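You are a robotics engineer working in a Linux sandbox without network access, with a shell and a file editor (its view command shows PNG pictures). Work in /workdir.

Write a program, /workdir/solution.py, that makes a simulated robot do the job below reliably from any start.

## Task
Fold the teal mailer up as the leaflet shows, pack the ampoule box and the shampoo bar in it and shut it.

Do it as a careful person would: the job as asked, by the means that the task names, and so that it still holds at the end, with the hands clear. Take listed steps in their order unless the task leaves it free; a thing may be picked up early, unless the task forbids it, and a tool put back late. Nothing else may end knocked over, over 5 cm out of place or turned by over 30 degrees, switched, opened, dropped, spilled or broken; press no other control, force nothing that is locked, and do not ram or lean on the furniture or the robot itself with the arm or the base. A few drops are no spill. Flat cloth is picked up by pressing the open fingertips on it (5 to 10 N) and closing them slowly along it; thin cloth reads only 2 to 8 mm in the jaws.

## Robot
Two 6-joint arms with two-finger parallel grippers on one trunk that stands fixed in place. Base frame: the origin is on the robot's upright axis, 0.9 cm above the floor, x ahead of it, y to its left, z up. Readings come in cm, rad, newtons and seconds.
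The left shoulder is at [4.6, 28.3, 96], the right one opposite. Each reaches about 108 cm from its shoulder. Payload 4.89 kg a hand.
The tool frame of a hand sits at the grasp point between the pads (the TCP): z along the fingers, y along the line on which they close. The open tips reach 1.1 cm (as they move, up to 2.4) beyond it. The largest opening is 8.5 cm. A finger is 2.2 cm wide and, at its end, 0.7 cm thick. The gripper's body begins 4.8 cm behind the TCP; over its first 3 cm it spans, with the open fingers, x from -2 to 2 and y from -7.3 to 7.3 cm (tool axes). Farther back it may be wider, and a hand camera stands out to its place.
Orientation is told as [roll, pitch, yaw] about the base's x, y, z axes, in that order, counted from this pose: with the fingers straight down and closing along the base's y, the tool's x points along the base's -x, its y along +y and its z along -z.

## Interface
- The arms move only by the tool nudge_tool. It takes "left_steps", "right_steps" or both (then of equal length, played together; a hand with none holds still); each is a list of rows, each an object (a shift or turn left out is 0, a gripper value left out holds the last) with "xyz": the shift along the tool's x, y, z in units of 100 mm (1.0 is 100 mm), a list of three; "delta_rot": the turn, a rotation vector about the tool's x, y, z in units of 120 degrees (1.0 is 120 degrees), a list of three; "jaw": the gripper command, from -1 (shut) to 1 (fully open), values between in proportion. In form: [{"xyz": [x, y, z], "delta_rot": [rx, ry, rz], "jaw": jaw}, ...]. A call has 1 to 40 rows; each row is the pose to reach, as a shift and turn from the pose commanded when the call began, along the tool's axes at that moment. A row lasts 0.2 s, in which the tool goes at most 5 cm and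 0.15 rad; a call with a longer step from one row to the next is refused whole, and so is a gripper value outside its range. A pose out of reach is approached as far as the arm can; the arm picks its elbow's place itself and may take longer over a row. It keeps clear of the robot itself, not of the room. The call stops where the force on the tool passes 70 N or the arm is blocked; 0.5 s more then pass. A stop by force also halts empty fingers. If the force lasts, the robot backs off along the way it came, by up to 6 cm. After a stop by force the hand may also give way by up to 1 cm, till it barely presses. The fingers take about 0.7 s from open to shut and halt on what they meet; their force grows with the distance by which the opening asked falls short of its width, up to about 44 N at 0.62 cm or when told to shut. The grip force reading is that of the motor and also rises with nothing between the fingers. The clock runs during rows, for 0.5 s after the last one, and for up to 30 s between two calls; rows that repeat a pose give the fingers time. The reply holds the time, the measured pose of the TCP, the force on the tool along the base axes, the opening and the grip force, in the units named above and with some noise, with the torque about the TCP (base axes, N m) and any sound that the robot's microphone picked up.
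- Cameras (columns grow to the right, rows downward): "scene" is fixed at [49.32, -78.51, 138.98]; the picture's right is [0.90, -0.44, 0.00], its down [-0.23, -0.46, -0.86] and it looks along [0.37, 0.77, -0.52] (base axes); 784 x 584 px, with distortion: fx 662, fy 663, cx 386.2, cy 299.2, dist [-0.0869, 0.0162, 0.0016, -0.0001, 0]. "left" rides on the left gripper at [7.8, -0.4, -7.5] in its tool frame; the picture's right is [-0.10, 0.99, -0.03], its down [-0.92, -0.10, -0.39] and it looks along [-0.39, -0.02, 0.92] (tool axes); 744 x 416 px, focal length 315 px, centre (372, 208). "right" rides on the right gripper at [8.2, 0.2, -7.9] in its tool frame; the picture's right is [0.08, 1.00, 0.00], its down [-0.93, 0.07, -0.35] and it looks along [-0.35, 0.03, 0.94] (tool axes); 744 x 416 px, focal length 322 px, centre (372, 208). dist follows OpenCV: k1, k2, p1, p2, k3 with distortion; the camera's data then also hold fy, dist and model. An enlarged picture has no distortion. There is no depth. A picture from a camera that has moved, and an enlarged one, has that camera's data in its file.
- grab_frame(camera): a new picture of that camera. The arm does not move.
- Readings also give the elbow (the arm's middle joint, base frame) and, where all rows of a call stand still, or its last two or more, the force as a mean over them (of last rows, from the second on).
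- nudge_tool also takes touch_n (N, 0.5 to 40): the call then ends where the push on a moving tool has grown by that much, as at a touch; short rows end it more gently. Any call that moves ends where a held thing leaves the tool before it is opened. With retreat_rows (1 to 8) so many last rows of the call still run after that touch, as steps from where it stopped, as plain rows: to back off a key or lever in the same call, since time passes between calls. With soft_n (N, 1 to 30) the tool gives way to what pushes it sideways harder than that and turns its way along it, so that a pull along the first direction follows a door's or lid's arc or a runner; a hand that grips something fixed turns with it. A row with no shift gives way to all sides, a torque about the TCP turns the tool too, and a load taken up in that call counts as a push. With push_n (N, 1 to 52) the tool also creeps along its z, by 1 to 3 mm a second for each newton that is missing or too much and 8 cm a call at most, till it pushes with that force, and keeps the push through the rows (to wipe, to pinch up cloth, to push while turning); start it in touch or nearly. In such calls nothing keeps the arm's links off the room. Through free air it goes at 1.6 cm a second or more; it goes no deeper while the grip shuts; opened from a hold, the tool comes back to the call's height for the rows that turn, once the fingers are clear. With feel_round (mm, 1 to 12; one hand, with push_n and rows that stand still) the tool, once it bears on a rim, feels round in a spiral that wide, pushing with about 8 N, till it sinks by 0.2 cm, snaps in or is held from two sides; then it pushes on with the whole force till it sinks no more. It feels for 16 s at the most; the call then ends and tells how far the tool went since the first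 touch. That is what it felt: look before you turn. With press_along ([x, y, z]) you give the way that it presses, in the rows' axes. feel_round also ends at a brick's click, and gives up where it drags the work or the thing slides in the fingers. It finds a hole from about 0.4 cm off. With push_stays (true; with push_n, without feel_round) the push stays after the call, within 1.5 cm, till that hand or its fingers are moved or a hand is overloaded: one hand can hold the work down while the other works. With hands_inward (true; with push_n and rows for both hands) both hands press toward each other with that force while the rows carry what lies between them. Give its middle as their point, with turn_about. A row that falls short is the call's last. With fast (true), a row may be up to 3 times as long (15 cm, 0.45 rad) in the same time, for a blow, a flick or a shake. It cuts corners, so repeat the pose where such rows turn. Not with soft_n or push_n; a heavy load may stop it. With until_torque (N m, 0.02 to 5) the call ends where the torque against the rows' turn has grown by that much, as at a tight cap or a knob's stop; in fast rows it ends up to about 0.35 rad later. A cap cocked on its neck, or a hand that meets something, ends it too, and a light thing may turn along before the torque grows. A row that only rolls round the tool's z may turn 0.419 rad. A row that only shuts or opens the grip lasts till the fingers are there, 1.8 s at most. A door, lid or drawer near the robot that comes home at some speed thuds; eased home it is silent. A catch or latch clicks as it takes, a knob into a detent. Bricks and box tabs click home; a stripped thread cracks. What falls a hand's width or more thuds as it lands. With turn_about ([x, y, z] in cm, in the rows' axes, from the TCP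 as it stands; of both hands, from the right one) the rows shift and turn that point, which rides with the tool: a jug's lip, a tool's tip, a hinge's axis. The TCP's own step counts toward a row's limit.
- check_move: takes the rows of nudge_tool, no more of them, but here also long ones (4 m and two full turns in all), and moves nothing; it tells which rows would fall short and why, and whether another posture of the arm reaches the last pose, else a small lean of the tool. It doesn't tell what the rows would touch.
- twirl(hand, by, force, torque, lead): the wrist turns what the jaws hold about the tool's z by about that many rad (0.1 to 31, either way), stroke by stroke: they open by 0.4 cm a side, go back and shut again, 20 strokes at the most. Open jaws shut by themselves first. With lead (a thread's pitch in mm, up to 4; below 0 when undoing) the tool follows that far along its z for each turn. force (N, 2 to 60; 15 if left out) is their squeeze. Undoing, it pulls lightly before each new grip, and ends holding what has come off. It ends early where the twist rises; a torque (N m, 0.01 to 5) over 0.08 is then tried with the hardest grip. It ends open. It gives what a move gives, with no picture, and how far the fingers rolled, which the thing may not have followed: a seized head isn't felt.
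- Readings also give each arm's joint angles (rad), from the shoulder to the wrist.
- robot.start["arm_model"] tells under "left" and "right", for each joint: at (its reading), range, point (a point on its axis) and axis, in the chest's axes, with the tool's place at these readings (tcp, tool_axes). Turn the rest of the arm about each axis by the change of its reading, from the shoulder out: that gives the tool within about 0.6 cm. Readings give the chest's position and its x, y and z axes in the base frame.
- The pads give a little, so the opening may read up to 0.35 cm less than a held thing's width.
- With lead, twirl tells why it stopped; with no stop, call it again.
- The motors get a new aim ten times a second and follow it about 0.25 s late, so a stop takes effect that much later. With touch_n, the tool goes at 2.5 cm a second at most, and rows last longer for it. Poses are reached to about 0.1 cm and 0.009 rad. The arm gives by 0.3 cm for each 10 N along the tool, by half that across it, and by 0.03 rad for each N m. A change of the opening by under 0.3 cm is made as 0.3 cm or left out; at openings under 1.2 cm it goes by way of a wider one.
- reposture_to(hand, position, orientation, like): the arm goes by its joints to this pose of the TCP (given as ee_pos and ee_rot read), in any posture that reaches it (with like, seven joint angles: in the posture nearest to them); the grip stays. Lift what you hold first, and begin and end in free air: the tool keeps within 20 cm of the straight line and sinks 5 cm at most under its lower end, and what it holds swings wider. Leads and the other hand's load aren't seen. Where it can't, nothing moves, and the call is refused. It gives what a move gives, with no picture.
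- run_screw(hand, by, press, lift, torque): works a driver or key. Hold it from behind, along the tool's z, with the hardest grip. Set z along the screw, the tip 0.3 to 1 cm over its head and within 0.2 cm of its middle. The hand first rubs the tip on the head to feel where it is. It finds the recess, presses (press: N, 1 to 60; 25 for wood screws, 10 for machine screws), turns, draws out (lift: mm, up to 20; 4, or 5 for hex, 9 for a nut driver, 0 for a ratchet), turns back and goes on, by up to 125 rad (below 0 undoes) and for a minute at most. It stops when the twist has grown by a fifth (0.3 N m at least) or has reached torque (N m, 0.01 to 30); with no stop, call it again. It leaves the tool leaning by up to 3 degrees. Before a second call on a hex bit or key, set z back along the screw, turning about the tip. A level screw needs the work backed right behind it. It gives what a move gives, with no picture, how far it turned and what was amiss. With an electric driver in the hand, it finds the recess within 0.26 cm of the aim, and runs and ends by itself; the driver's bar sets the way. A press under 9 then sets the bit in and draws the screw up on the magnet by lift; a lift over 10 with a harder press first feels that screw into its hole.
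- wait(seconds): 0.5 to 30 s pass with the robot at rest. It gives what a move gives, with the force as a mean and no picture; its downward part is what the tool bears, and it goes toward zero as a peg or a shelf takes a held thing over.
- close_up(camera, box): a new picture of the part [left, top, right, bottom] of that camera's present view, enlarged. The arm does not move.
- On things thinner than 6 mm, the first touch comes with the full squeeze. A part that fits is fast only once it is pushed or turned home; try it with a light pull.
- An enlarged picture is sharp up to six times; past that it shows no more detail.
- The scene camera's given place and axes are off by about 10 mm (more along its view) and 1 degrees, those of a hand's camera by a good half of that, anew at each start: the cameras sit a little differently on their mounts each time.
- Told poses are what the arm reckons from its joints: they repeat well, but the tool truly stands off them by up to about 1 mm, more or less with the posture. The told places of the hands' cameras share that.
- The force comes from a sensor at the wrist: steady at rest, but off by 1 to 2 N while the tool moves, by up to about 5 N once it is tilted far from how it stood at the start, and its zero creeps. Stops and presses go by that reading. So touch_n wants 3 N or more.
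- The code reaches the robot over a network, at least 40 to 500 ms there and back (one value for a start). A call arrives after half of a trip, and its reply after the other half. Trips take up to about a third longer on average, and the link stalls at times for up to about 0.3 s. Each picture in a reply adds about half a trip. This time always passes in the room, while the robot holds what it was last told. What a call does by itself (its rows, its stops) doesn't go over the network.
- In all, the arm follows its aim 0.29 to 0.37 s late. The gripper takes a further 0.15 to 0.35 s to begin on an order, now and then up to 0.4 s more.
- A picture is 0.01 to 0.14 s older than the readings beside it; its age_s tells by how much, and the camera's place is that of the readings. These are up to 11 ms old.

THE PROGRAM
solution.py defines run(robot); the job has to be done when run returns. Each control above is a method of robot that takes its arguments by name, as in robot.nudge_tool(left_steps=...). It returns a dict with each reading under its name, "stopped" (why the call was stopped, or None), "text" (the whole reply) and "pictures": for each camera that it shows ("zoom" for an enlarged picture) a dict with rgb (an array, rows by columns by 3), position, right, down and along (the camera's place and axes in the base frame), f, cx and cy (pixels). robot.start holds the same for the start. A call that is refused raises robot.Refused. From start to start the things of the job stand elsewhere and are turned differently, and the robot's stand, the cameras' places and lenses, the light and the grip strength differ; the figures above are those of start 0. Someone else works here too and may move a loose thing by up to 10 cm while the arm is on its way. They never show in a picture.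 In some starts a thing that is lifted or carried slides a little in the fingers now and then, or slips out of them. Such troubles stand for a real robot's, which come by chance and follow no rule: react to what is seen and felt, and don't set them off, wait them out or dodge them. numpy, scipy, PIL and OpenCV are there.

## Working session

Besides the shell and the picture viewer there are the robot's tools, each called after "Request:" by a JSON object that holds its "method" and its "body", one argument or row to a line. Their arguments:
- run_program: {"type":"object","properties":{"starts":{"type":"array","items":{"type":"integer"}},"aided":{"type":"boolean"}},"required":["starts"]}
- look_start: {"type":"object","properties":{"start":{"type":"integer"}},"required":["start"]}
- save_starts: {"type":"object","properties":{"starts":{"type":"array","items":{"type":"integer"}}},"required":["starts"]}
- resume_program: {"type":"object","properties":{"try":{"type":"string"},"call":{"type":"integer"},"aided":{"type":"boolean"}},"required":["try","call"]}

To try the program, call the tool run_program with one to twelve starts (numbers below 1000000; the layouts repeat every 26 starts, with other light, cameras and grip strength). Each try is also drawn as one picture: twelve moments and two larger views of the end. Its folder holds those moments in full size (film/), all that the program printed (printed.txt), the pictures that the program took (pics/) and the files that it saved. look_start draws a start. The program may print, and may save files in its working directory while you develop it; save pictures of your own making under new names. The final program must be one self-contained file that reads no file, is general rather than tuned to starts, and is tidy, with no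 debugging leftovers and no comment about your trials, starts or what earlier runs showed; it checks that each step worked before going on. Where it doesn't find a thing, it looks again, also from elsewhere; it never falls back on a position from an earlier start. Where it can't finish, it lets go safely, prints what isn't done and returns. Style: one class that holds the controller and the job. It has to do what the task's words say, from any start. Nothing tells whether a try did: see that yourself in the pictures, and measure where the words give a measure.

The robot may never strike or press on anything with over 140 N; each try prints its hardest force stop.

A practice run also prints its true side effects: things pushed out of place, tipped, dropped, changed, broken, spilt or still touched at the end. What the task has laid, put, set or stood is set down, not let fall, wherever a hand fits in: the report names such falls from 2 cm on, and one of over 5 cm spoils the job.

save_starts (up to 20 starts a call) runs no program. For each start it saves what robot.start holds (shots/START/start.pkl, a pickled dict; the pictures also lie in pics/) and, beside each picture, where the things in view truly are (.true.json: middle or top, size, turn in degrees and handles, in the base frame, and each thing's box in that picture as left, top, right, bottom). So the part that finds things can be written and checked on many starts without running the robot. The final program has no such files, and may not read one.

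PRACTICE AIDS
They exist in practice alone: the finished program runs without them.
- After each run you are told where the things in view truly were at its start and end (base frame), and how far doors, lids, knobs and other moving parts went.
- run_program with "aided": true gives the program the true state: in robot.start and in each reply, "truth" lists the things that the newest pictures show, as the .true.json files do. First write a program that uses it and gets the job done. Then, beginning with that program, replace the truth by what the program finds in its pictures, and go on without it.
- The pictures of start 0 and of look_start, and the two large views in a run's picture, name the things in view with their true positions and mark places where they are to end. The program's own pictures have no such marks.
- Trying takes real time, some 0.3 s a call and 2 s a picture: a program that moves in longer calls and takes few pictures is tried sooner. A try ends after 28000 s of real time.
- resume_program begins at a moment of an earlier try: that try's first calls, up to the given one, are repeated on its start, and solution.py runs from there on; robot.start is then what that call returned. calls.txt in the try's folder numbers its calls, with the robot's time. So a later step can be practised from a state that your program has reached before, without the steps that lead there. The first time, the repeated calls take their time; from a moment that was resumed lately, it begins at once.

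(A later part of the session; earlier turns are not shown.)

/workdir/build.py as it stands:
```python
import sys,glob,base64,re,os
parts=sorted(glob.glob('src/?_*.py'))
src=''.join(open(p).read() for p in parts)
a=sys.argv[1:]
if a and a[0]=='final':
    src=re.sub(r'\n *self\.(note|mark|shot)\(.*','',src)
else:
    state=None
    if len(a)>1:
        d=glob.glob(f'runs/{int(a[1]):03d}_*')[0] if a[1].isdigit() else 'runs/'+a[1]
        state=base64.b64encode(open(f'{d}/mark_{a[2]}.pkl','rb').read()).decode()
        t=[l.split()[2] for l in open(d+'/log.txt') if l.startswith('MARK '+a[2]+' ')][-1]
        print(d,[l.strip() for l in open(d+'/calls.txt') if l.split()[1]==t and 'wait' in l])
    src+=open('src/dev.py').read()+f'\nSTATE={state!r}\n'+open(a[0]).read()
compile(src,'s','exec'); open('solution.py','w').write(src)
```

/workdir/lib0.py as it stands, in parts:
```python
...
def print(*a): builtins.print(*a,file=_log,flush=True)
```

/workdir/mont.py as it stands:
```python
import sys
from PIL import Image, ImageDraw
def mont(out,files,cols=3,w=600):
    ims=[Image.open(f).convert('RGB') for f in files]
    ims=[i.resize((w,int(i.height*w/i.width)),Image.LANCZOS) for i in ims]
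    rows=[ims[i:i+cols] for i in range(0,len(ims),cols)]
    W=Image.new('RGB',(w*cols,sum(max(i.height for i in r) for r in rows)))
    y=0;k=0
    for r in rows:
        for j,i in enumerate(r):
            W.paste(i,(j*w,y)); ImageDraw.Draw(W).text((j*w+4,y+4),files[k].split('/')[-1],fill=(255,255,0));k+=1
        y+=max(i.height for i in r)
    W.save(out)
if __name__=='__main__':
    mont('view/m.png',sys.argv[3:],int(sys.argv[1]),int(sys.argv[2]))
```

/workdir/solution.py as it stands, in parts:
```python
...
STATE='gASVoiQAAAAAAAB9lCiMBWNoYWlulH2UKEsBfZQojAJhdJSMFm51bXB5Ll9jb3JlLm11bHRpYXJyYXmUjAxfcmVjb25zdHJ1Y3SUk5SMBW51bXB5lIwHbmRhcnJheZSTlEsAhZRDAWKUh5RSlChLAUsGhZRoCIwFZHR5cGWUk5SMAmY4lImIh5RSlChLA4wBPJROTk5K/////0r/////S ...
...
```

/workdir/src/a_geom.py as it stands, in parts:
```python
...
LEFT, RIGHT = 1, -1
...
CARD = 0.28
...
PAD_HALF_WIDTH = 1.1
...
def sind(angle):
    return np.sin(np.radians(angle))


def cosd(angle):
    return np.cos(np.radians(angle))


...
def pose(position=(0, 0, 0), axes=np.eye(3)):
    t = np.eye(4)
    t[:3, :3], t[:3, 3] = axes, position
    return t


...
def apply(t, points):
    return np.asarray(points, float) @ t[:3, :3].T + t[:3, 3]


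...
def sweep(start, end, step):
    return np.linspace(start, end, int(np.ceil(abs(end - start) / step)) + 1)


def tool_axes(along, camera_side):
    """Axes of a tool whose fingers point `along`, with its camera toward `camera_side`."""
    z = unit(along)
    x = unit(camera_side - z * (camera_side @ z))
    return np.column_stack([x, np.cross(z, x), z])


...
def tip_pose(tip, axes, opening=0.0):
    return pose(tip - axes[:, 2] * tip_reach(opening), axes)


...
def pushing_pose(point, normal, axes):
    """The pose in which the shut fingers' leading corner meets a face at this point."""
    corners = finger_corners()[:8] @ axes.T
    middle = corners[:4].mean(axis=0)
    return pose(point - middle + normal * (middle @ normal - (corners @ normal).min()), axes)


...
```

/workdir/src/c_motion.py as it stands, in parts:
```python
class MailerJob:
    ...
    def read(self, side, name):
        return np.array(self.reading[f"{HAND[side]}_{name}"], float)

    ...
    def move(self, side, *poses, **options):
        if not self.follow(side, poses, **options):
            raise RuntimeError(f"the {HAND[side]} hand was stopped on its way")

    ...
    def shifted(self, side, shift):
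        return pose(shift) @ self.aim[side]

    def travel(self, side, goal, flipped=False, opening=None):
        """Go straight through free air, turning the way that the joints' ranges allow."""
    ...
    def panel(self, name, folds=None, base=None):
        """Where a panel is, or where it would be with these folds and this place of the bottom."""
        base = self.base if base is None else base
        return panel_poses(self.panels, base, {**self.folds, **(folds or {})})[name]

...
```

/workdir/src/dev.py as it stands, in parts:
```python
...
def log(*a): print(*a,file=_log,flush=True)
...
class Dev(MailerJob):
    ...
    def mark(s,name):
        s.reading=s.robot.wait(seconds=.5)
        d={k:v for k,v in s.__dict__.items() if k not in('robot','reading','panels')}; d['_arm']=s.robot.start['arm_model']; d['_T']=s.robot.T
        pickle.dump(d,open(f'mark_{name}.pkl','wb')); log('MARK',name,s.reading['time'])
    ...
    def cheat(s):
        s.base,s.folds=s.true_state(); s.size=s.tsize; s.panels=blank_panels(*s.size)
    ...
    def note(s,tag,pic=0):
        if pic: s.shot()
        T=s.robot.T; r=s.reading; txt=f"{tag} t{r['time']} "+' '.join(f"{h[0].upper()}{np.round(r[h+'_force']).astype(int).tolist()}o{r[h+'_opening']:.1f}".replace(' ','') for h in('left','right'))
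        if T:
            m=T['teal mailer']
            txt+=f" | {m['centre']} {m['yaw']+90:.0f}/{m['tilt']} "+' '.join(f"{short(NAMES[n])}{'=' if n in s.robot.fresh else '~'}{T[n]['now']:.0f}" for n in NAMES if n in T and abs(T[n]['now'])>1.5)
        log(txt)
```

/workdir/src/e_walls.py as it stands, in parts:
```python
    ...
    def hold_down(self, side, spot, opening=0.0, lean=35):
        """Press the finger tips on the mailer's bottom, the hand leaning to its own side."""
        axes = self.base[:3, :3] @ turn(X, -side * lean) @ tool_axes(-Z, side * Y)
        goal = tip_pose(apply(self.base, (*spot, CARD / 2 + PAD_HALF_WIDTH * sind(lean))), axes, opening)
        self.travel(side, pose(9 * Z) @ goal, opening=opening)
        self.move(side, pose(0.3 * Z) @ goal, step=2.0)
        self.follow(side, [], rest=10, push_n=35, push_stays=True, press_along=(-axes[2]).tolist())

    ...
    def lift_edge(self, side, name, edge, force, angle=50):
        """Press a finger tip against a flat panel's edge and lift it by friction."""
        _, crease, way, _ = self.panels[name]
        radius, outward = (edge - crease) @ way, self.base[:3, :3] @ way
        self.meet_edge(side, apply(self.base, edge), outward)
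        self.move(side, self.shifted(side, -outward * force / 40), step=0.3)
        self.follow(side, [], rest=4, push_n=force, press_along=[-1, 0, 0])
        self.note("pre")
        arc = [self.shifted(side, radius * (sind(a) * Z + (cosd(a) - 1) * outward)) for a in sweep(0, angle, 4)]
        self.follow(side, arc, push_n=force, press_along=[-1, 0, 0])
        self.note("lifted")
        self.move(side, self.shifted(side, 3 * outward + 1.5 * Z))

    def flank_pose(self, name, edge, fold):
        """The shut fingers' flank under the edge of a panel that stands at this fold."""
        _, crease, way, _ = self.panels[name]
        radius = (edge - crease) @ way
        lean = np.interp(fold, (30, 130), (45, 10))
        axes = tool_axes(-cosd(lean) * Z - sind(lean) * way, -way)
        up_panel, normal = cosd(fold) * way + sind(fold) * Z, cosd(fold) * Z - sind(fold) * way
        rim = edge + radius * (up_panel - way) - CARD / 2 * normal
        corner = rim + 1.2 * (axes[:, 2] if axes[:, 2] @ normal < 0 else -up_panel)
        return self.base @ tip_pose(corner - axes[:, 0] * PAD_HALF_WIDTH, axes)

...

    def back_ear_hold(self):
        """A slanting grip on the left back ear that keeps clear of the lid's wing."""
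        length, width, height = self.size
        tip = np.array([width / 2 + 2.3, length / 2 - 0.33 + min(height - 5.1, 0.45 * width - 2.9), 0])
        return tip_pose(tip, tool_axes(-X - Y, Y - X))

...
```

```bash
cd /workdir && ls runs/022_start4 runs/022_start4/film runs/022_start4/pics; python3 - <<'E'
import json
t=json.load(open('shots/4/pics/000_scene.true.json'))
for x in (t if isinstance(t,list) else t.get('things',t)): print(x)
E
```

```text
runs/022_start4:
calls.txt
film
film.png
log.txt
mark_ears.pkl
pics
printed.txt
solution.py

runs/022_start4/film:
00_209s.png
01_221s.png
02_221s.png
03_235s.png
04_248s.png
05_262s.png
06_262s.png
07_277s.png
08_293s.png
09_310s.png
10_310s.png
11_325s.png

runs/022_start4/pics:
138_zoom.json
138_zoom.png
149_zoom.json
149_zoom.png
167_zoom.json
167_zoom.png
178_zoom.json
178_zoom.png
{'name': 'teal mailer', 'centre': [74.2, 13.7, 78.0], 'size': [18.2, 10.8, 0.3], 'yaw': -92.0, 'tilt': 0, 'foot_top_z': [77.8, 78.1], 'box': [219, 276, 302, 360]}
{'name': 'ampoule box', 'centre': [93.2, -12.1, 79.6], 'size': [11.3, 4.3, 2.0], 'yaw': -48.0, 'tilt': 0, 'foot_top_z': [78.6, 80.6], 'box': [380, 361, 458, 413]}
{'name': 'teal mailer inside', 'top': [74.6, 13.6, 78.1], 'size': [13.8, 8.1], 'yaw': -92.0}
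{'name': 'shampoo bar', 'centre': [78.0, -14.4, 79.6], 'size': [8.7, 4.7, 2.1], 'yaw': -22.0, 'tilt': 0, 'foot_top_z': [78.6, 80.7], 'box': [296, 409, 359, 445]}
{'name': 'teal mailer left front ear', 'centre': [66.1, 25.2, 78.0], 'handles': [[66.5, 27.0, 78.0]], 'moves': 'turns', 'axis': [1.0, -0.04, 0.0], 'pivot': [65.8, 22.8, 78.0], 'now': -0.0, 'shut_open': [90.0, 0.0], 'box': [184, 273, 219, 297]}
{'name': 'teal mailer left wall top', 'centre': [74.9, 29.8, 78.0], 'moves': 'turns', 'axis': [1.0, -0.04, 0.0], 'pivot': [74.9, 29.4, 78.0], 'now': 0.0, 'shut_open': [90.0, 0.0], 'box': [216, 252, 270, 265]}
{'name': 'teal mailer left inner wall', 'centre': [75.1, 33.4, 78.0], 'handles': [[75.2, 35.9, 78.0]], 'moves': 'turns', 'axis': [1.0, -0.04, 0.0], 'pivot': [74.9, 30.1, 78.0], 'now': 0.0, 'shut_open': [90.0, 0.0], 'box': [213, 234, 269, 263]}
{'name': 'teal mailer left outer wall', 'centre': [74.7, 26.1, 78.0], 'moves': 'turns', 'axis': [1.0, -0.04, 0.0], 'pivot': [74.6, 22.8, 78.0], 'now': -0.0, 'shut_open': [90.0, 0.0], 'box': [214, 254, 278, 288]}
{'name': 'teal mailer front wall', 'centre': [65.5, 14.0, 78.0], 'moves': 'turns', 'axis': [0.04, 1.0, 0.0], 'pivot': [68.8, 13.9, 78.0], 'now': 0.0, 'shut_open': [90.0, 0.0], 'box': [183, 289, 236, 368]}
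{'name': 'teal mailer left back ear', 'centre': [83.3, 24.5, 78.0], 'handles': [[83.0, 26.3, 78.0]], 'moves': 'turns', 'axis': [1.0, -0.04, 0.0], 'pivot': [83.4, 22.1, 78.0], 'now': 0.0, 'shut_open': [90.0, 0.0], 'box': [276, 256, 312, 277]}
{'name': 'teal mailer back wall', 'centre': [82.9, 13.3, 78.0], 'moves': 'turns', 'axis': [-0.04, -1.0, 0.0], 'pivot': [79.6, 13.4, 78.0], 'now': -0.0, 'shut_open': [90.0, 0.0], 'box': [279, 270, 340, 344]}
{'name': 'teal mailer left lid wing', 'centre': [91.9, 23.3, 78.0], 'handles': [[93.0, 25.8, 78.0]], 'moves': 'turns', 'axis': [1.0, -0.04, 0.0], 'pivot': [91.7, 20.9, 78.0], 'now': 0.0, 'shut_open': [90.0, 0.0], 'box': [316, 246, 365, 272]}
{'name': 'teal mailer right front ear', 'centre': [65.1, 2.8, 78.0], 'handles': [[65.4, 1.0, 78.0]], 'moves': 'turns', 'axis': [-1.0, 0.04, 0.0], 'pivot': [65.0, 5.2, 78.0], 'now': -0.0, 'shut_open': [90.0, 0.0], 'box': [196, 358, 239, 388]}
{'name': 'teal mailer right outer wall', 'centre': [73.7, 1.2, 78.0], 'moves': 'turns', 'axis': [-1.0, 0.04, 0.0], 'pivot': [73.8, 4.5, 78.0], 'now': -0.0, 'shut_open': [90.0, 0.0], 'box': [236, 344, 312, 391]}
{'name': 'teal mailer lid', 'centre': [91.5, 12.9, 78.0], 'moves': 'turns', 'axis': [-0.04, -1.0, 0.0], 'pivot': [86.3, 13.1, 78.0], 'now': -0.0, 'shut_open': [90.0, 0.0], 'box': [315, 261, 398, 332]}
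{'name': 'teal mailer right back ear', 'centre': [82.3, 2.1, 78.0], 'handles': [[81.9, 0.3, 78.0]], 'moves': 'turns', 'axis': [-1.0, 0.04, 0.0], 'pivot': [82.6, 4.5, 78.0], 'now': 0.0, 'shut_open': [90.0, 0.0], 'box': [304, 334, 342, 364]}
```

View /workdir/runs/022_start4/film.png

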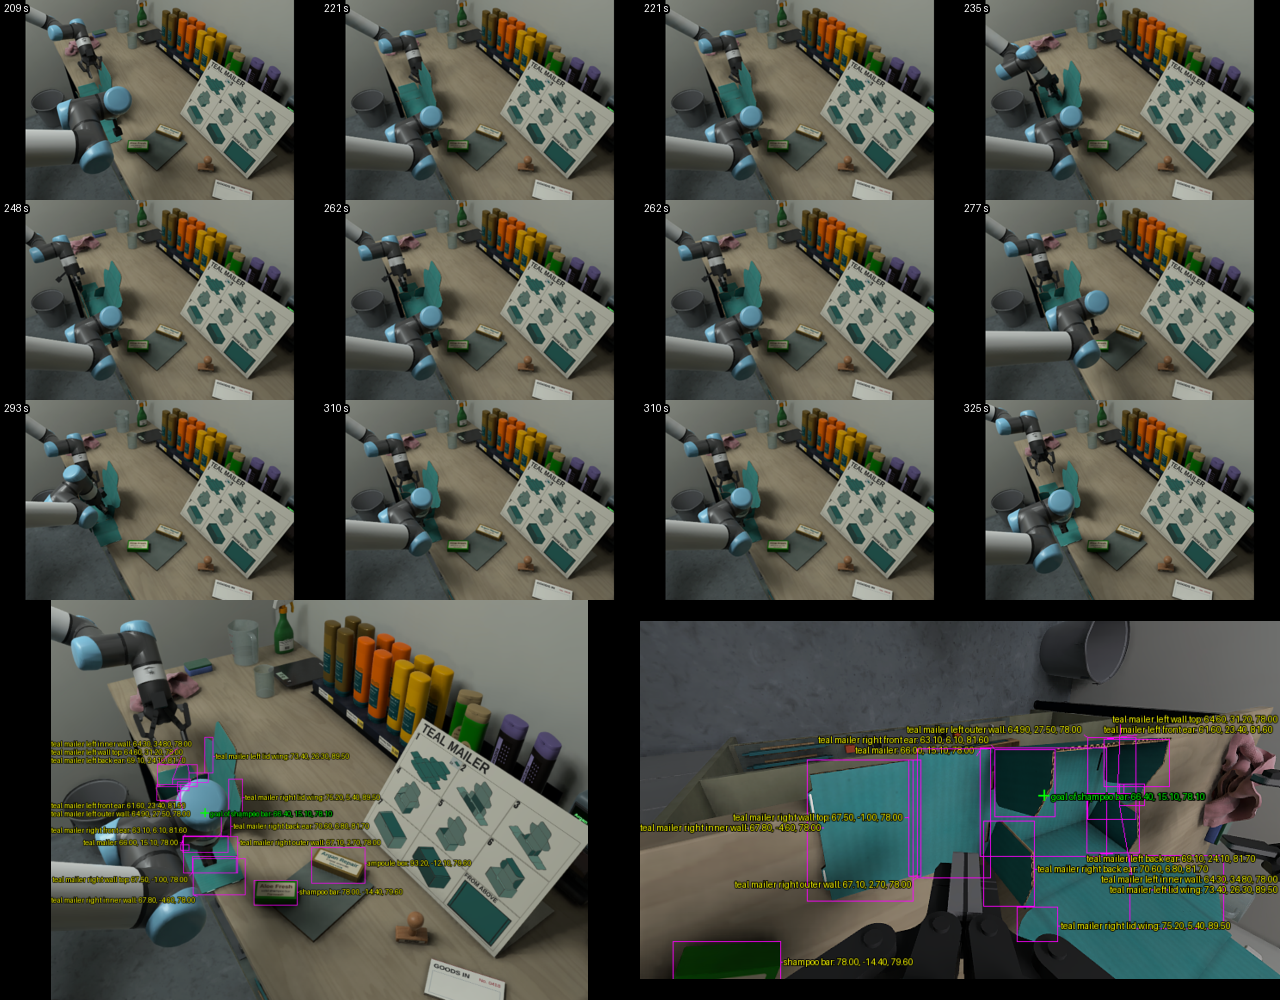

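```bash
cd /workdir && python3 - <<'E'
import re
p='src/e_walls.py'; s=open(p).read()
a=s.index('    def flank_pose'); b=s.index('    def back_ear_hold')
new='''    def flank_pose(self, name, edge, folds, overlap, lean):
        """The shut fingers' flank under the edge of a panel that stands at these folds."""
        way, place = self.panels[name][2], self.panel(name, folds, np.eye(4))
        rim, normal = apply(place, edge - CARD / 2 * Z), place[:3, 2]
        for lean in sweep(lean, min(lean, 0), 2):
            axes = tool_axes(-cosd(lean) * Z - sind(lean) * way, way)
            corner = rim + overlap * (axes[:, 2] if axes[:, 2] @ normal < 0 else -place[:3, :3] @ way)
            if corner[2] - 2 * PAD_HALF_WIDTH * sind(lean) > 0.05:
                break
        return self.base @ tip_pose(corner + axes[:, 0] * PAD_HALF_WIDTH, axes)

    def push_over(self, side, name, edge, angle, seconds):
        """Push a lifted panel on to this fold, and keep it there while the crease gives."""
        outward = self.base[:3, :3] @ self.panels[name][2]
        path = [self.flank_pose(name, edge, {name: a}, np.interp(a, (14, 40), (0.6, 1.2)), np.interp(a, (60, 130), (30, 10)))
                for a in sweep(14, angle, 6)]
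        self.travel(side, pose(2 * outward + 3 * Z) @ path[0])
        self.move(side, pose(1.5 * outward) @ path[0], *path, step=1.5)
        self.reading = self.robot.wait(seconds=seconds)
        self.note("pushed")
        self.move(side, *path[:len(path) // 2:-2])
        self.move(side, self.shifted(side, 2 * outward + 8 * Z))

'''
open(p,'w').write(s[:a]+new+s[b:])
E
cat > x4.py <<'E'
def run(robot):
    j=Dev(robot,STATE); Dev.locate=Dev.cheat; j.cheat(); L,W,H=j.size
    s=LEFT
    j.hold_down(-s,(-.4,-s*(L/2-3.6)),0,8); j.note('pinned'); j.cheat()
    inner,outer,top=('inner',s),('outer',s),('top',s)
    e=np.array([-.4,s*(L/2+2*H+.38),0]); out=s*j.base[:3,1]
    j.lift_edge(s,inner,e,10,45); j.note('let',1)
    key=np.array([(0,14,.6,30),(0,40,1.2,30),(30,45,2,30),(90,45,2.5,25),(90,90,2,15),(90,120,1.8,8),(90,145,1.8,3)])
    at=lambda k:j.flank_pose(inner,e,{outer:k[0],top:k[1]/2,inner:k[1]/2},k[2],k[3])
    j.travel(s,pose(2*out+3*Z)@at(key[0])); j.move(s,pose(1.5*out)@at(key[0]),at(key[0])); j.note('under')
    for a,b in zip(key,key[1:]):
        j.move(s,*[at(a+(b-a)*u) for u in np.linspace(0,1,8)],step=1.5,rest=1); j.note('at %s'%b,b[0]==90)
    j.reading=j.robot.wait(seconds=5); j.note('waited')
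    j.move(s,*[at(k) for k in key[:2:-1]],step=1.5); j.note('back')
    j.move(s,j.shifted(s,4*out+4*Z),step=1.5); j.note('free',1)
    j.mark('curl')
E
python3 build.py x4.py 22 ears
```

```text
runs/022_start4 ['142 325.1 s wait']
```

Request:
{"method": "resume_program", "body": {
  "try": "022_start4",
  "call": 142,
  "aided": true
}}

```text
start 4: the program ran to its end; ended at 382 s after 30 calls; force stops 0; side effects: order box is still touched; picture: runs/023_start4/film.png
truly, at the start (base frame, cm): teal mailer middle [74.2, 13.7, 78.0], turned -92.0 degrees; ampoule box middle [93.2, -12.1, 79.6], turned -48.0 degrees; teal mailer inside top [74.6, 13.6, 78.1], turned -92.0 degrees; shampoo bar middle [78.0, -14.4, 79.6], turned -22.0 degrees; teal mailer left front ear middle [66.1, 25.2, 78.0], turned to -0.0 degrees (shut 90.0, open 0.0); teal mailer left wall top middle [74.9, 29.8, 78.0], turned to 0.0 degrees (shut 90.0, open 0.0); teal mailer left inner wall middle [75.1, 33.4, 78.0], turned to 0.0 degrees (shut 90.0, open 0.0); teal mailer left outer wall middle [74.7, 26.1, 78.0], turned to -0.0 degrees (shut 90.0, open 0.0); teal mailer front wall middle [65.5, 14.0, 78.0], turned to 0.0 degrees (shut 90.0, open 0.0); teal mailer left back ear middle [83.3, 24.5, 78.0], turned to 0.0 degrees (shut 90.0, open 0.0); teal mailer back wall middle [82.9, 13.3, 78.0], turned to -0.0 degrees (shut 90.0, open 0.0); teal mailer left lid wing middle [91.9, 23.3, 78.0], turned to 0.0 degrees (shut 90.0, open 0.0); teal mailer right front ear middle [65.1, 2.8, 78.0], turned to -0.0 degrees (shut 90.0, open 0.0); teal mailer right outer wall middle [73.7, 1.2, 78.0], turned to -0.0 degrees (shut 90.0, open 0.0); teal mailer lid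 middle [91.5, 12.9, 78.0], turned to -0.0 degrees (shut 90.0, open 0.0); teal mailer right back ear middle [82.3, 2.1, 78.0], turned to 0.0 degrees (shut 90.0, open 0.0)
truly, at the end (base frame, cm): teal mailer middle [66.1, 15.1, 78.0], turned -85.0 degrees; ampoule box middle [93.2, -12.1, 79.6], turned -48.0 degrees; teal mailer inside top [66.5, 15.2, 78.1], turned -85.0 degrees; shampoo bar middle [78.0, -14.4, 79.6], turned -22.0 degrees; teal mailer right front ear middle [63.3, 6.1, 81.6], turned to 91.6 degrees (shut 90.0, open 0.0); teal mailer right back ear middle [70.8, 6.9, 81.7], turned to 92.7 degrees (shut 90.0, open 0.0); teal mailer right outer wall middle [67.3, 2.7, 78.0], turned to 0.0 degrees (shut 90.0, open 0.0); teal mailer front wall middle [60.1, 14.6, 81.2], turned to 78.9 degrees (shut 90.0, open 0.0); teal mailer back wall middle [72.3, 15.7, 81.2], turned to 75.7 degrees (shut 90.0, open 0.0); teal mailer left lid wing middle [73.5, 26.3, 89.5], turned to 0.0 degrees (shut 90.0, open 0.0); teal mailer right wall top middle [67.6, -0.9, 78.0], turned to 0.9 degrees (shut 90.0, open 0.0); teal mailer left front ear middle [61.7, 23.5, 81.6], turned to 92.7 degrees (shut 90.0, open 0.0); teal mailer right lid wing middle [75.4, 5.5, 89.5], turned to 0.1 degrees (shut 90.0, open 0.0); teal mailer left back ear middle [69.2, 24.2, 81.7], turned to 92.2 degrees (shut 90.0, open 0.0); teal mailer lid middle [74.4, 15.9, 89.5], turned to -0.0 degrees (shut 90.0, open 0.0); teal mailer right inner wall middle [67.9, -4.5, 78.0], turned to -0.0 degrees (shut 90.0, open 0.0)
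truly, parts that move: teal mailer left front ear turns from 90 (shut) to 0 (open) degrees: -0 at the start, -9.6 to 158.2 on the way, 92.7 at the end; teal mailer left wall top turns from 90 (shut) to 0 (open) degrees: 0 at the start, 0 to 21.4 on the way, 4.4 at the end; teal mailer left inner wall turns from 90 (shut) to 0 (open) degrees: 0 at the start, 0 to 15.5 on the way, 0.6 at the end; teal mailer left outer wall turns from 90 (shut) to 0 (open) degrees: -0 at the start, -0.1 to 1.6 on the way, 0 at the end; teal mailer front wall turns from 90 (shut) to 0 (open) degrees: 0 at the start, 0 to 92.5 on the way, 78.9 at the end; teal mailer left back ear turns from 90 (shut) to 0 (open) degrees: 0 at the start, 0 to 157.1 on the way, 92.2 at the end; teal mailer back wall turns from 90 (shut) to 0 (open) degrees: -0 at the start, -0 to 92.1 on the way, 75.7 at the end; teal mailer left lid wing turns from 90 (shut) to 0 (open) degrees: 0 at the start, 0 to 0 on the way, 0 at the end
```

```bash
cd /workdir && ./lg; ./zm 3 500 6
```

```text
runs/023_start4
pinned t333.8 L[1,0,-1]o6.4 R[-9,-5,35]o0.0 | [66.0, 15.1, 78.0] 5/0 front=79 back=76 Lfe=93 Lbe=92 Rfe=92 Rbe=93
down -0.10 t340.7 L[0,0,2]o0.0 R[-8,-4,35]o0.0 | [66.0, 15.1, 78.0] 5/0 front=79 back=76 Lfe~93 Lbe~92 Rfe=92 Rbe=93
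edge 0.26 t344.5 L[-1,2,0]o0.0 R[-8,-4,35]o0.0 | [66.0, 15.1, 78.0] 5/0 front=79 back=76 Lfe~93 Lbe~92 Rfe=92 Rbe=93
pre t347.0 L[-1,8,-1]o0.0 R[-8,-4,35]o0.0 | [66.1, 15.1, 78.0] 5/0 front=79 back=76 Lfe~93 Lbe~92 Rfe=92 Rbe=93
lifted t350.4 L[-1,5,1]o0.0 R[-7,-4,35]o0.0 | [66.1, 15.1, 78.0] 5/0 front=79 back=76 Lfe~93 Lbe~92 Lo=2 Lt=21 Li=16 Rfe=92 Rbe=93
let t351.5 L[0,0,0]o0.0 R[-7,-4,35]o0.0 | [66.1, 15.1, 78.0] 5/0 front=79 back=76 Lfe=93 Lbe~92 Lo~2 Lt=4 Rfe=92 Rbe=93
under t354.4 L[2,1,-1]o0.0 R[-7,-4,35]o0.0 | [66.1, 15.1, 78.0] 5/0 front=79 back=76 Lfe~93 Lbe~92 Lt=4 Rfe=92 Rbe=93
at [ 0.  40.   1.2 30. ] t357.0 L[1,1,-1]o0.0 R[-7,-4,35]o0.0 | [66.1, 15.1, 78.0] 5/0 front=79 back=76 Lfe~93 Lbe~92 Lt=4 Rfe=92 Rbe=93
at [30. 45.  2. 30.] t359.5 L[0,0,-1]o0.0 R[-7,-4,35]o0.0 | [66.1, 15.1, 78.0] 5/0 front=79 back=76 Lfe=93 Lbe=92 Lt=4 Rfe=92 Rbe=93
at [90.  45.   2.5 25. ] t363.5 L[1,1,-1]o0.0 R[-7,-3,35]o0.0 | [66.1, 15.1, 78.0] 5/0 front=79 back=76 Lfe=93 Lbe=92 Lt~4 Rfe=92 Rbe=93
at [90. 90.  2. 15.] t366.2 L[1,0,-1]o0.0 R[-6,-3,35]o0.0 | [66.1, 15.1, 78.0] 5/0 front=79 back=76 Lfe=93 Lbe=92 Lt~4 Rfe=92 Rbe=93
at [ 90.  120.    1.8   8. ] t368.9 L[0,0,-1]o0.0 R[-6,-3,35]o0.0 | [66.1, 15.1, 78.0] 5/0 front=79 back=76 Lfe=93 Lbe=92 Lt=4 Rfe=92 Rbe=93
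at [ 90.  145.    1.8   3. ] t371.6 L[0,-1,0]o0.0 R[-6,-3,35]o0.0 | [66.1, 15.1, 78.0] 5/0 front=79 back=76 Lfe=93 Lbe=92 Lt=4 Rfe=92 Rbe=93
waited t377.3 L[0,0,0]o0.0 R[-6,-3,34]o0.0 | [66.1, 15.1, 78.0] 5/0 front=79 back=76 Lfe=93 Lbe=92 Lt=4 Rfe=92 Rbe=93
back t379.6 L[1,0,-2]o0.0 R[-6,-3,34]o0.0 | [66.1, 15.1, 78.0] 5/0 front=79 back=76 Lfe=93 Lbe=92 Lt~4 Rfe=92 Rbe=93
free t381.2 L[0,0,-1]o0.0 R[-6,-2,34]o0.0 | [66.1, 15.1, 78.0] 5/0 front=79 back=76 Lfe=93 Lbe=92 Lt~4 Rfe=92 Rbe=93
MARK curl 382.4
```

View /workdir/view/m.png

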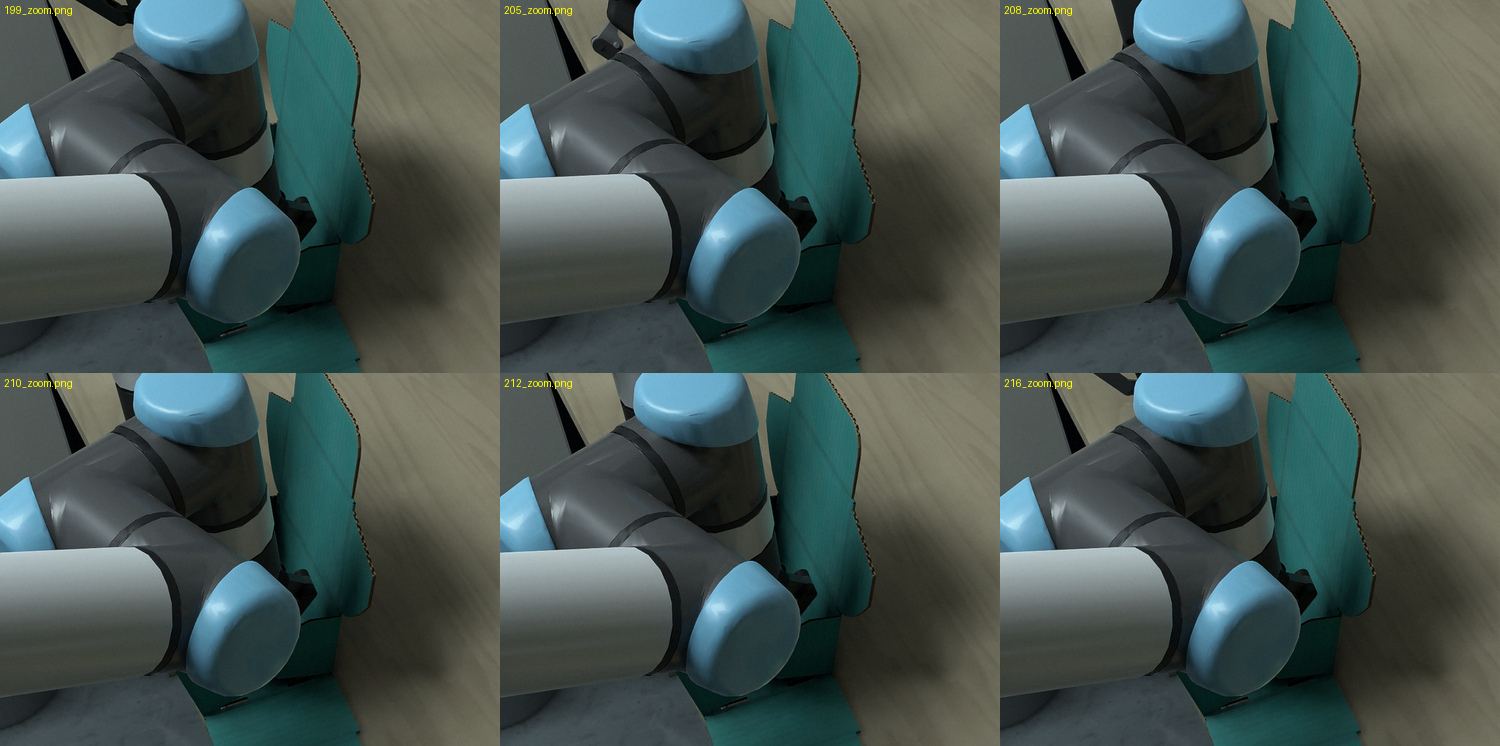

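```bash
cd /workdir && python3 - <<'E'
p='src/e_walls.py'; s=open(p).read()
s=s.replace('''        self.note("lifted")
        self.move(side, self.shifted(side, 3 * outward + 1.5 * Z))
''','''        self.note("lifted")
''')
open(p,'w').write(s)
E
cat > x4.py <<'E'
def run(robot):
    j=Dev(robot,STATE); Dev.locate=Dev.cheat; j.cheat(); L,W,H=j.size; log(j.size)
    s=LEFT
    j.hold_down(-s,(-.4,-s*(L/2-3.6)),0,8); j.note('pinned'); j.cheat()
    inner,outer,top=('inner',s),('outer',s),('top',s)
    e=np.array([-.4,s*(L/2+2*H+.38),0]); out=s*j.base[:3,1]
    j.lift_edge(s,inner,e,10,50)
    key=np.array([(0,50,.3,12),(0,52,1.2,30),(30,52,2,30),(90,50,2.5,25),(90,90,2,15),(90,120,1.8,8),(90,145,1.8,3)])
    at=lambda k:j.flank_pose(inner,e,{outer:k[0],top:k[1]/2,inner:k[1]/2},k[2],k[3])
    j.move(s,at(key[0]),step=.5); j.note('under')
    for a,b in zip(key,key[1:]):
        j.move(s,*[at(a+(b-a)*u) for u in np.linspace(0,1,8)],step=1.5,rest=1); j.note('at %s'%b)
        if b[0]==90: j.robot.grab_frame(camera='left')
    j.reading=j.robot.wait(seconds=5); j.note('waited')
    j.move(s,*[at(k) for k in key[:2:-1]],step=1.5); j.note('back')
    j.move(s,j.shifted(s,4*out+4*Z),step=1.5); j.note('free'); j.robot.grab_frame(camera='left')
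    j.mark('curl')
E
python3 build.py x4.py 22 ears
cat > hm <<'E'
#!/bin/bash
# montage of last n pictures (any camera) of the last run
cd /workdir; d=$(ls -d runs/* | tail -1); python3 mont.py ${1:-3} ${2:-520} $(ls $d/pics/*.png | tail -${3:-12}) 2>/dev/null
E
chmod +x hm
```

```text
runs/022_start4 ['142 325.1 s wait']
```

Request:
{"method": "resume_program", "body": {
  "try": "022_start4",
  "call": 142,
  "aided": true
}}

```text
start 4: the program ran to its end; ended at 383 s after 27 calls; force stops 0; side effects: order box is still touched; picture: runs/024_start4/film.png
truly, at the start (base frame, cm): teal mailer middle [74.2, 13.7, 78.0], turned -92.0 degrees; ampoule box middle [93.2, -12.1, 79.6], turned -48.0 degrees; teal mailer inside top [74.6, 13.6, 78.1], turned -92.0 degrees; shampoo bar middle [78.0, -14.4, 79.6], turned -22.0 degrees; teal mailer left front ear middle [66.1, 25.2, 78.0], turned to -0.0 degrees (shut 90.0, open 0.0); teal mailer left wall top middle [74.9, 29.8, 78.0], turned to 0.0 degrees (shut 90.0, open 0.0); teal mailer left inner wall middle [75.1, 33.4, 78.0], turned to 0.0 degrees (shut 90.0, open 0.0); teal mailer left outer wall middle [74.7, 26.1, 78.0], turned to -0.0 degrees (shut 90.0, open 0.0); teal mailer front wall middle [65.5, 14.0, 78.0], turned to 0.0 degrees (shut 90.0, open 0.0); teal mailer left back ear middle [83.3, 24.5, 78.0], turned to 0.0 degrees (shut 90.0, open 0.0); teal mailer back wall middle [82.9, 13.3, 78.0], turned to -0.0 degrees (shut 90.0, open 0.0); teal mailer left lid wing middle [91.9, 23.3, 78.0], turned to 0.0 degrees (shut 90.0, open 0.0); teal mailer right front ear middle [65.1, 2.8, 78.0], turned to -0.0 degrees (shut 90.0, open 0.0); teal mailer right outer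 wall middle [73.7, 1.2, 78.0], turned to -0.0 degrees (shut 90.0, open 0.0); teal mailer lid middle [91.5, 12.9, 78.0], turned to -0.0 degrees (shut 90.0, open 0.0); teal mailer right back ear middle [82.3, 2.1, 78.0], turned to 0.0 degrees (shut 90.0, open 0.0)
truly, at the end (base frame, cm): teal mailer middle [66.1, 15.1, 78.0], turned -85.0 degrees; ampoule box middle [93.2, -12.1, 79.6], turned -48.0 degrees; shampoo bar middle [78.0, -14.4, 79.6], turned -22.0 degrees; teal mailer right front ear middle [63.2, 6.1, 81.6], turned to 91.6 degrees (shut 90.0, open 0.0); teal mailer right back ear middle [70.7, 6.8, 81.6], turned to 92.7 degrees (shut 90.0, open 0.0); teal mailer right outer wall middle [67.3, 2.7, 78.0], turned to 0.0 degrees (shut 90.0, open 0.0); teal mailer left inner wall middle [65.1, 25.7, 85.6], turned to 63.7 degrees (shut 90.0, open 0.0); teal mailer front wall middle [60.1, 14.6, 81.2], turned to 78.4 degrees (shut 90.0, open 0.0); teal mailer back wall middle [72.2, 15.7, 81.2], turned to 77.4 degrees (shut 90.0, open 0.0); teal mailer left lid wing middle [73.1, 26.3, 89.6], turned to 0.0 degrees (shut 90.0, open 0.0); teal mailer left wall top middle [64.9, 28.4, 83.6], turned to 32.4 degrees (shut 90.0, open 0.0); teal mailer right wall top middle [67.6, -0.9, 78.0], turned to 0.9 degrees (shut 90.0, open 0.0); teal mailer left front ear middle [61.6, 23.6, 81.6], turned to 88.1 degrees (shut 90.0, open 0.0); teal mailer left back ear middle [69.0, 24.4, 81.6], turned to 85.3 degrees (shut 90.0, open 0.0); teal mailer left outer wall middle [65.1, 26.3, 80.6], turned to 51.6 degrees (shut 90.0, open 0.0); teal mailer right lid wing middle [75.0, 5.5, 89.6], turned to 0.1 degrees (shut 90.0, open 0.0)
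truly, parts that move: teal mailer left front ear turns from 90 (shut) to 0 (open) degrees: -0 at the start, -0 to 112.8 on the way, 88.1 at the end; teal mailer left wall top turns from 90 (shut) to 0 (open) degrees: 0 at the start, 0 to 63.5 on the way, 32.4 at the end; teal mailer left inner wall turns from 90 (shut) to 0 (open) degrees: 0 at the start, 0 to 110 on the way, 63.7 at the end; teal mailer left outer wall turns from 90 (shut) to 0 (open) degrees: -0 at the start, -0 to 94.1 on the way, 51.6 at the end; teal mailer front wall turns from 90 (shut) to 0 (open) degrees: 0 at the start, 0 to 78.9 on the way, 78.4 at the end; teal mailer left back ear turns from 90 (shut) to 0 (open) degrees: 0 at the start, 0 to 107.2 on the way, 85.3 at the end; teal mailer back wall turns from 90 (shut) to 0 (open) degrees: -0 at the start, -0 to 77.4 on the way, 77.4 at the end; teal mailer left lid wing turns from 90 (shut) to 0 (open) degrees: 0 at the start, 0 to 0 on the way, 0 at the end
```

```bash
cd /workdir && ./lg; ./hm 3 500 6
```

```text
runs/024_start4
[18.2        10.8         6.62125555]
pinned t333.8 L[1,0,-1]o6.4 R[-9,-4,35]o0.0 | [66.0, 15.1, 78.0] 5/0 front=79 back=76 Lfe=93 Lbe=92 Rfe=92 Rbe=93
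down -0.09 t342.2 L[0,1,1]o0.0 R[-8,-4,35]o0.0 | [66.0, 15.1, 78.0] 5/0 front=79 back=76 Lfe~93 Lbe~92 Rfe=92 Rbe=93
edge 0.21 t346.5 L[-1,2,0]o0.0 R[-8,-4,35]o0.0 | [66.0, 15.1, 78.0] 5/0 front=79 back=76 Lfe~93 Lbe~92 Rfe=92 Rbe=93
pre t349.0 L[-2,8,0]o0.0 R[-7,-4,35]o0.0 | [66.1, 15.1, 78.0] 5/0 front=79 back=76 Lfe~93 Lbe~92 Rfe=92 Rbe=93
lifted t352.6 L[0,5,1]o0.0 R[-7,-4,35]o0.0 | [66.1, 15.1, 78.0] 5/0 front=79 back=76 Lfe~93 Lbe~92 Lo=2 Lt=25 Li=16 Rfe=92 Rbe=93
under t353.8 L[0,7,4]o0.0 R[-8,-4,35]o0.0 | [66.1, 15.1, 78.0] 5/0 front=79 back=76 Lfe~93 Lbe~92 Lt=30 Li=21 Rfe=92 Rbe=93
at [ 0.  52.   1.2 30. ] t357.3 L[1,1,-1]o0.0 R[-7,-4,35]o0.0 | [66.1, 15.1, 78.0] 5/0 front=79 back=76 Lfe=93 Lbe=92 Lo=10 Lt=24 Li=15 Rfe=92 Rbe=93
at [30. 52.  2. 30.] t359.8 L[1,2,-1]o0.0 R[-7,-4,35]o0.0 | [66.1, 15.1, 78.0] 5/0 front=79 back=76 Lfe=93 Lbe=92 Lo=37 Lt=25 Li=16 Rfe=92 Rbe=93
at [90.  50.   2.5 25. ] t363.8 L[0,2,0]o0.0 R[-6,-3,35]o0.0 | [66.1, 15.1, 78.0] 5/0 front=79 back=76 Lfe=106 Lbe=102 Lo=93 Lt=27 Li=16 Rfe=92 Rbe=93
at [90. 90.  2. 15.] t366.5 L[0,2,4]o0.0 R[-6,-4,33]o0.0 | [66.1, 15.1, 78.0] 5/0 front=79 back=76 Lfe=113 Lbe=107 Lo=94 Lt=63 Li=23 Rfe=92 Rbe=93
at [ 90.  120.    1.8   8. ] t369.2 L[1,-1,2]o0.0 R[-8,-2,35]o0.0 | [66.1, 15.1, 78.0] 5/0 front=78 back=76 Lfe=96 Lbe=97 Lo=91 Lt=60 Li=78 Rfe=92 Rbe=93
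at [ 90.  145.    1.8   3. ] t371.9 L[1,-9,10]o0.0 R[-7,-1,34]o0.0 | [66.1, 15.1, 78.0] 5/0 front=78 back=76 Lfe=89 Lbe=89 Lo=89 Lt=56 Li=105 Rfe=92 Rbe=93
waited t377.6 L[2,-5,5]o0.0 R[-6,-1,34]o0.0 | [66.1, 15.1, 78.0] 5/0 front=78 back=77 Lfe=89 Lbe=89 Lo=90 Lt=54 Li=110 Rfe=92 Rbe=93
back t379.9 L[1,-1,-1]o0.0 R[-5,-2,34]o0.0 | [66.1, 15.1, 78.0] 5/0 front=78 back=77 Lfe=88 Lbe=85 Lo=54 Lt=34 Li=66 Rfe=92 Rbe=93
free t381.5 L[0,0,-1]o0.0 R[-5,-2,34]o0.0 | [66.1, 15.1, 78.0] 5/0 front=78 back=77 Lfe=88 Lbe=85 Lo=52 Lt=32 Li=64 Rfe=92 Rbe=93
MARK curl 382.7
```

View /workdir/view/m.png

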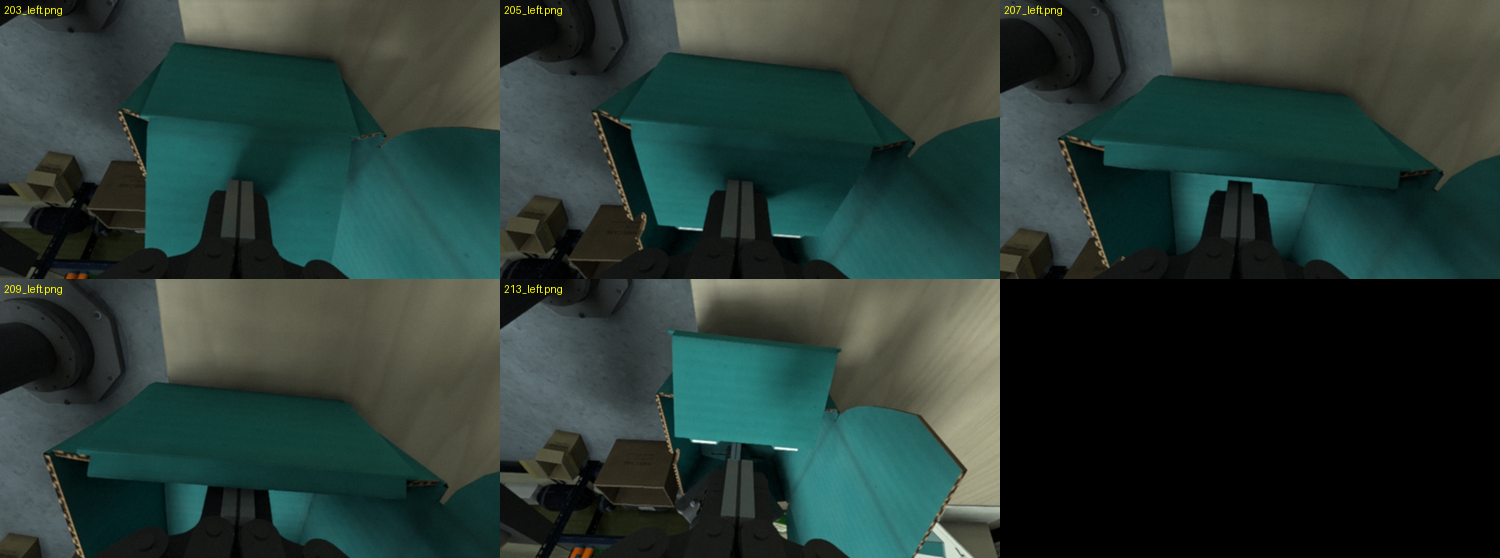

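```bash
cd /workdir && cat > x4.py <<'E'
def run(robot):
    j=Dev(robot,STATE); Dev.locate=Dev.cheat; j.cheat(); L,W,H=j.size; log(j.size)
    s=LEFT
    inner,outer,top=('inner',s),('outer',s),('top',s)
    out=s*j.base[:3,1]
    def at(k):
        place=j.panel(inner,{outer:k[0],top:k[1]/2,inner:k[1]/2},np.eye(4))
        return j.base@pushing_pose(apply(place,(-.4,s*(L/2+H+.68+k[2]),-CARD/2)),place[:3,2],tool_axes(-cosd(k[3])*Z-sind(k[3])*s*Y,s*Y))
    key=np.array([(50,80,4,15),(90,95,4.2,10),(90,130,4.6,0),(90,160,5,-10),(90,170,5.1,-12),(90,175,5.2,-12),(90,178,5.3,-12),(90,181,5.4,-12),(90,184,5.5,-12),(90,187,5.6,-12)])
    j.move(s,pose(3*Z)@at(key[0]),at(key[0]),step=1.5); j.note('under')
    for a,b in zip(key,key[1:]):
        j.move(s,*[at(a+(b-a)*u) for u in np.linspace(0,1,6)],step=1.5,rest=2); j.note('at %s'%b)
    j.robot.grab_frame(camera='left');j.robot.grab_frame(camera='right')
    j.mark('pushed')
    j.move(s,j.shifted(s,-1.5*out)); j.note('back')
    j.mark('curl')
E
python3 build.py x4.py 24 curl
```

```text
runs/024_start4 ['169 382.7 s wait']
```

Request:
{"method": "resume_program", "body": {
  "try": "024_start4",
  "call": 169,
  "aided": true
}}

```text
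start 4: the program crashed; ended at 390 s after 4 calls; force stops 1, the hardest at 77 N; side effects: order box is still touched; order box left inner is still touched; picture: runs/025_start4/film.png
truly, at the start (base frame, cm): teal mailer middle [74.2, 13.7, 78.0], turned -92.0 degrees; ampoule box middle [93.2, -12.1, 79.6], turned -48.0 degrees; teal mailer inside top [74.6, 13.6, 78.1], turned -92.0 degrees; shampoo bar middle [78.0, -14.4, 79.6], turned -22.0 degrees; teal mailer left front ear middle [66.1, 25.2, 78.0], turned to -0.0 degrees (shut 90.0, open 0.0); teal mailer left wall top middle [74.9, 29.8, 78.0], turned to 0.0 degrees (shut 90.0, open 0.0); teal mailer left inner wall middle [75.1, 33.4, 78.0], turned to 0.0 degrees (shut 90.0, open 0.0); teal mailer left outer wall middle [74.7, 26.1, 78.0], turned to -0.0 degrees (shut 90.0, open 0.0); teal mailer front wall middle [65.5, 14.0, 78.0], turned to 0.0 degrees (shut 90.0, open 0.0); teal mailer left back ear middle [83.3, 24.5, 78.0], turned to 0.0 degrees (shut 90.0, open 0.0); teal mailer back wall middle [82.9, 13.3, 78.0], turned to -0.0 degrees (shut 90.0, open 0.0); teal mailer left lid wing middle [91.9, 23.3, 78.0], turned to 0.0 degrees (shut 90.0, open 0.0); teal mailer right front ear middle [65.1, 2.8, 78.0], turned to -0.0 degrees (shut 90.0, open 0.0); teal mailer right outer wall middle [73.7, 1.2, 78.0], turned to -0.0 degrees (shut 90.0, open 0.0); teal mailer lid middle [91.5, 12.9, 78.0], turned to -0.0 degrees (shut 90.0, open 0.0); teal mailer right back ear middle [82.3, 2.1, 78.0], turned to 0.0 degrees (shut 90.0, open 0.0)
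truly, at the end (base frame, cm): teal mailer middle [66.2, 15.3, 78.0], turned -85.0 degrees; ampoule box middle [93.2, -12.1, 79.6], turned -48.0 degrees; teal mailer inside top [66.6, 15.3, 78.1], turned -85.0 degrees; shampoo bar middle [78.0, -14.4, 79.6], turned -22.0 degrees; teal mailer left inner wall middle [65.6, 22.0, 84.5], turned to 85.6 degrees (shut 90.0, open 0.0); teal mailer right front ear middle [63.3, 6.2, 81.6], turned to 91.6 degrees (shut 90.0, open 0.0); teal mailer right back ear middle [70.5, 6.9, 81.5], turned to 92.6 degrees (shut 90.0, open 0.0); teal mailer left wall top middle [65.3, 25.3, 84.9], turned to 26.1 degrees (shut 90.0, open 0.0); teal mailer right outer wall middle [67.3, 2.8, 78.0], turned to 0.0 degrees (shut 90.0, open 0.0); teal mailer left back ear middle [69.3, 23.2, 81.4], turned to 118.5 degrees (shut 90.0, open 0.0); teal mailer left front ear middle [61.7, 23.8, 81.6], turned to 88.1 degrees (shut 90.0, open 0.0); teal mailer left outer wall middle [65.4, 24.9, 81.3], turned to 81.1 degrees (shut 90.0, open 0.0); teal mailer front wall middle [60.2, 14.7, 81.2], turned to 78.4 degrees (shut 90.0, open 0.0); teal mailer back wall middle [72.1, 15.8, 81.3], turned to 82.0 degrees (shut 90.0, open 0.0); teal mailer lid middle [73.3, 15.9, 89.8], turned to -0.0 degrees (shut 90.0, open 0.0); teal mailer left lid wing middle [72.3, 26.3, 89.7], turned to 0.0 degrees (shut 90.0, open 0.0)
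truly, parts that move: teal mailer left front ear turns from 90 (shut) to 0 (open) degrees: -0 at the start, -0 to 112.8 on the way, 88.1 at the end; teal mailer left wall top turns from 90 (shut) to 0 (open) degrees: 0 at the start, 0 to 63.5 on the way, 26.1 at the end; teal mailer left inner wall turns from 90 (shut) to 0 (open) degrees: 0 at the start, 0 to 110 on the way, 85.6 at the end; teal mailer left outer wall turns from 90 (shut) to 0 (open) degrees: -0 at the start, -0 to 94.1 on the way, 81.1 at the end; teal mailer front wall turns from 90 (shut) to 0 (open) degrees: 0 at the start, 0 to 78.9 on the way, 78.4 at the end; teal mailer left back ear turns from 90 (shut) to 0 (open) degrees: 0 at the start, 0 to 119.4 on the way, 118.5 at the end; teal mailer back wall turns from 90 (shut) to 0 (open) degrees: -0 at the start, -0 to 82 on the way, 82 at the end; teal mailer left lid wing turns from 90 (shut) to 0 (open) degrees: 0 at the start, 0 to 0 on the way, 0 at the end
Traceback (most recent call last):
  File "solution.py", line 531, in run
    j.move(s,*[at(a+(b-a)*u) for u in np.linspace(0,1,6)],step=1.5,rest=2); j.note('at %s'%b)
    ~~~~~~^^^^^^^^^^^^^^^^^^^^^^^^^^^^^^^^^^^^^^^^^^^^^^^^^^^^^^^^^^^^^^^^
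  File "solution.py", line 287, in move
    raise RuntimeError(f"the {HAND[side]} hand was stopped on its way")
RuntimeError: the left hand was stopped on its way
```

```bash
cd /workdir && ./lg; ./hm 2 744 2
```

```text
runs/025_start4
[18.2        10.8         6.62125555]
under t384.3 L[1,0,-1]o0.0 R[-5,-1,34]o0.0 | [66.1, 15.1, 78.0] 5/0 front=78 back=77 Lfe=88 Lbe=85 Lo=52 Lt=32 Li=65 Rfe=92 Rbe=93
at [90.  95.   4.2 10. ] t386.6 L[0,-3,7]o0.0 R[-5,-2,34]o0.0 | [66.1, 15.1, 78.0] 5/0 front=78 back=80 Lfe=88 Lbe=114 Lo=78 Lt=34 Li=78 Rfe=92 Rbe=93
at [ 90.  130.    4.6   0. ] t389.0 L[-8,-30,53]o0.0 R[-2,1,33]o0.0 | [66.1, 15.2, 78.0] 5/0 front=78 back=82 Lfe=88 Lbe=119 Lo=82 Lt=13 Li=99 Rfe=92 Rbe=93
  NOTE 390.3 ['stops so far: 1, the hardest at 77 N', 'stopped in row 4 (left hand): the force on the tool passed its limit at 77 N (the readings are from after the stop); the commanded pose is now the measured one']ls: cannot access 'runs/025_start4/pics/*.png': No such file or directory
```

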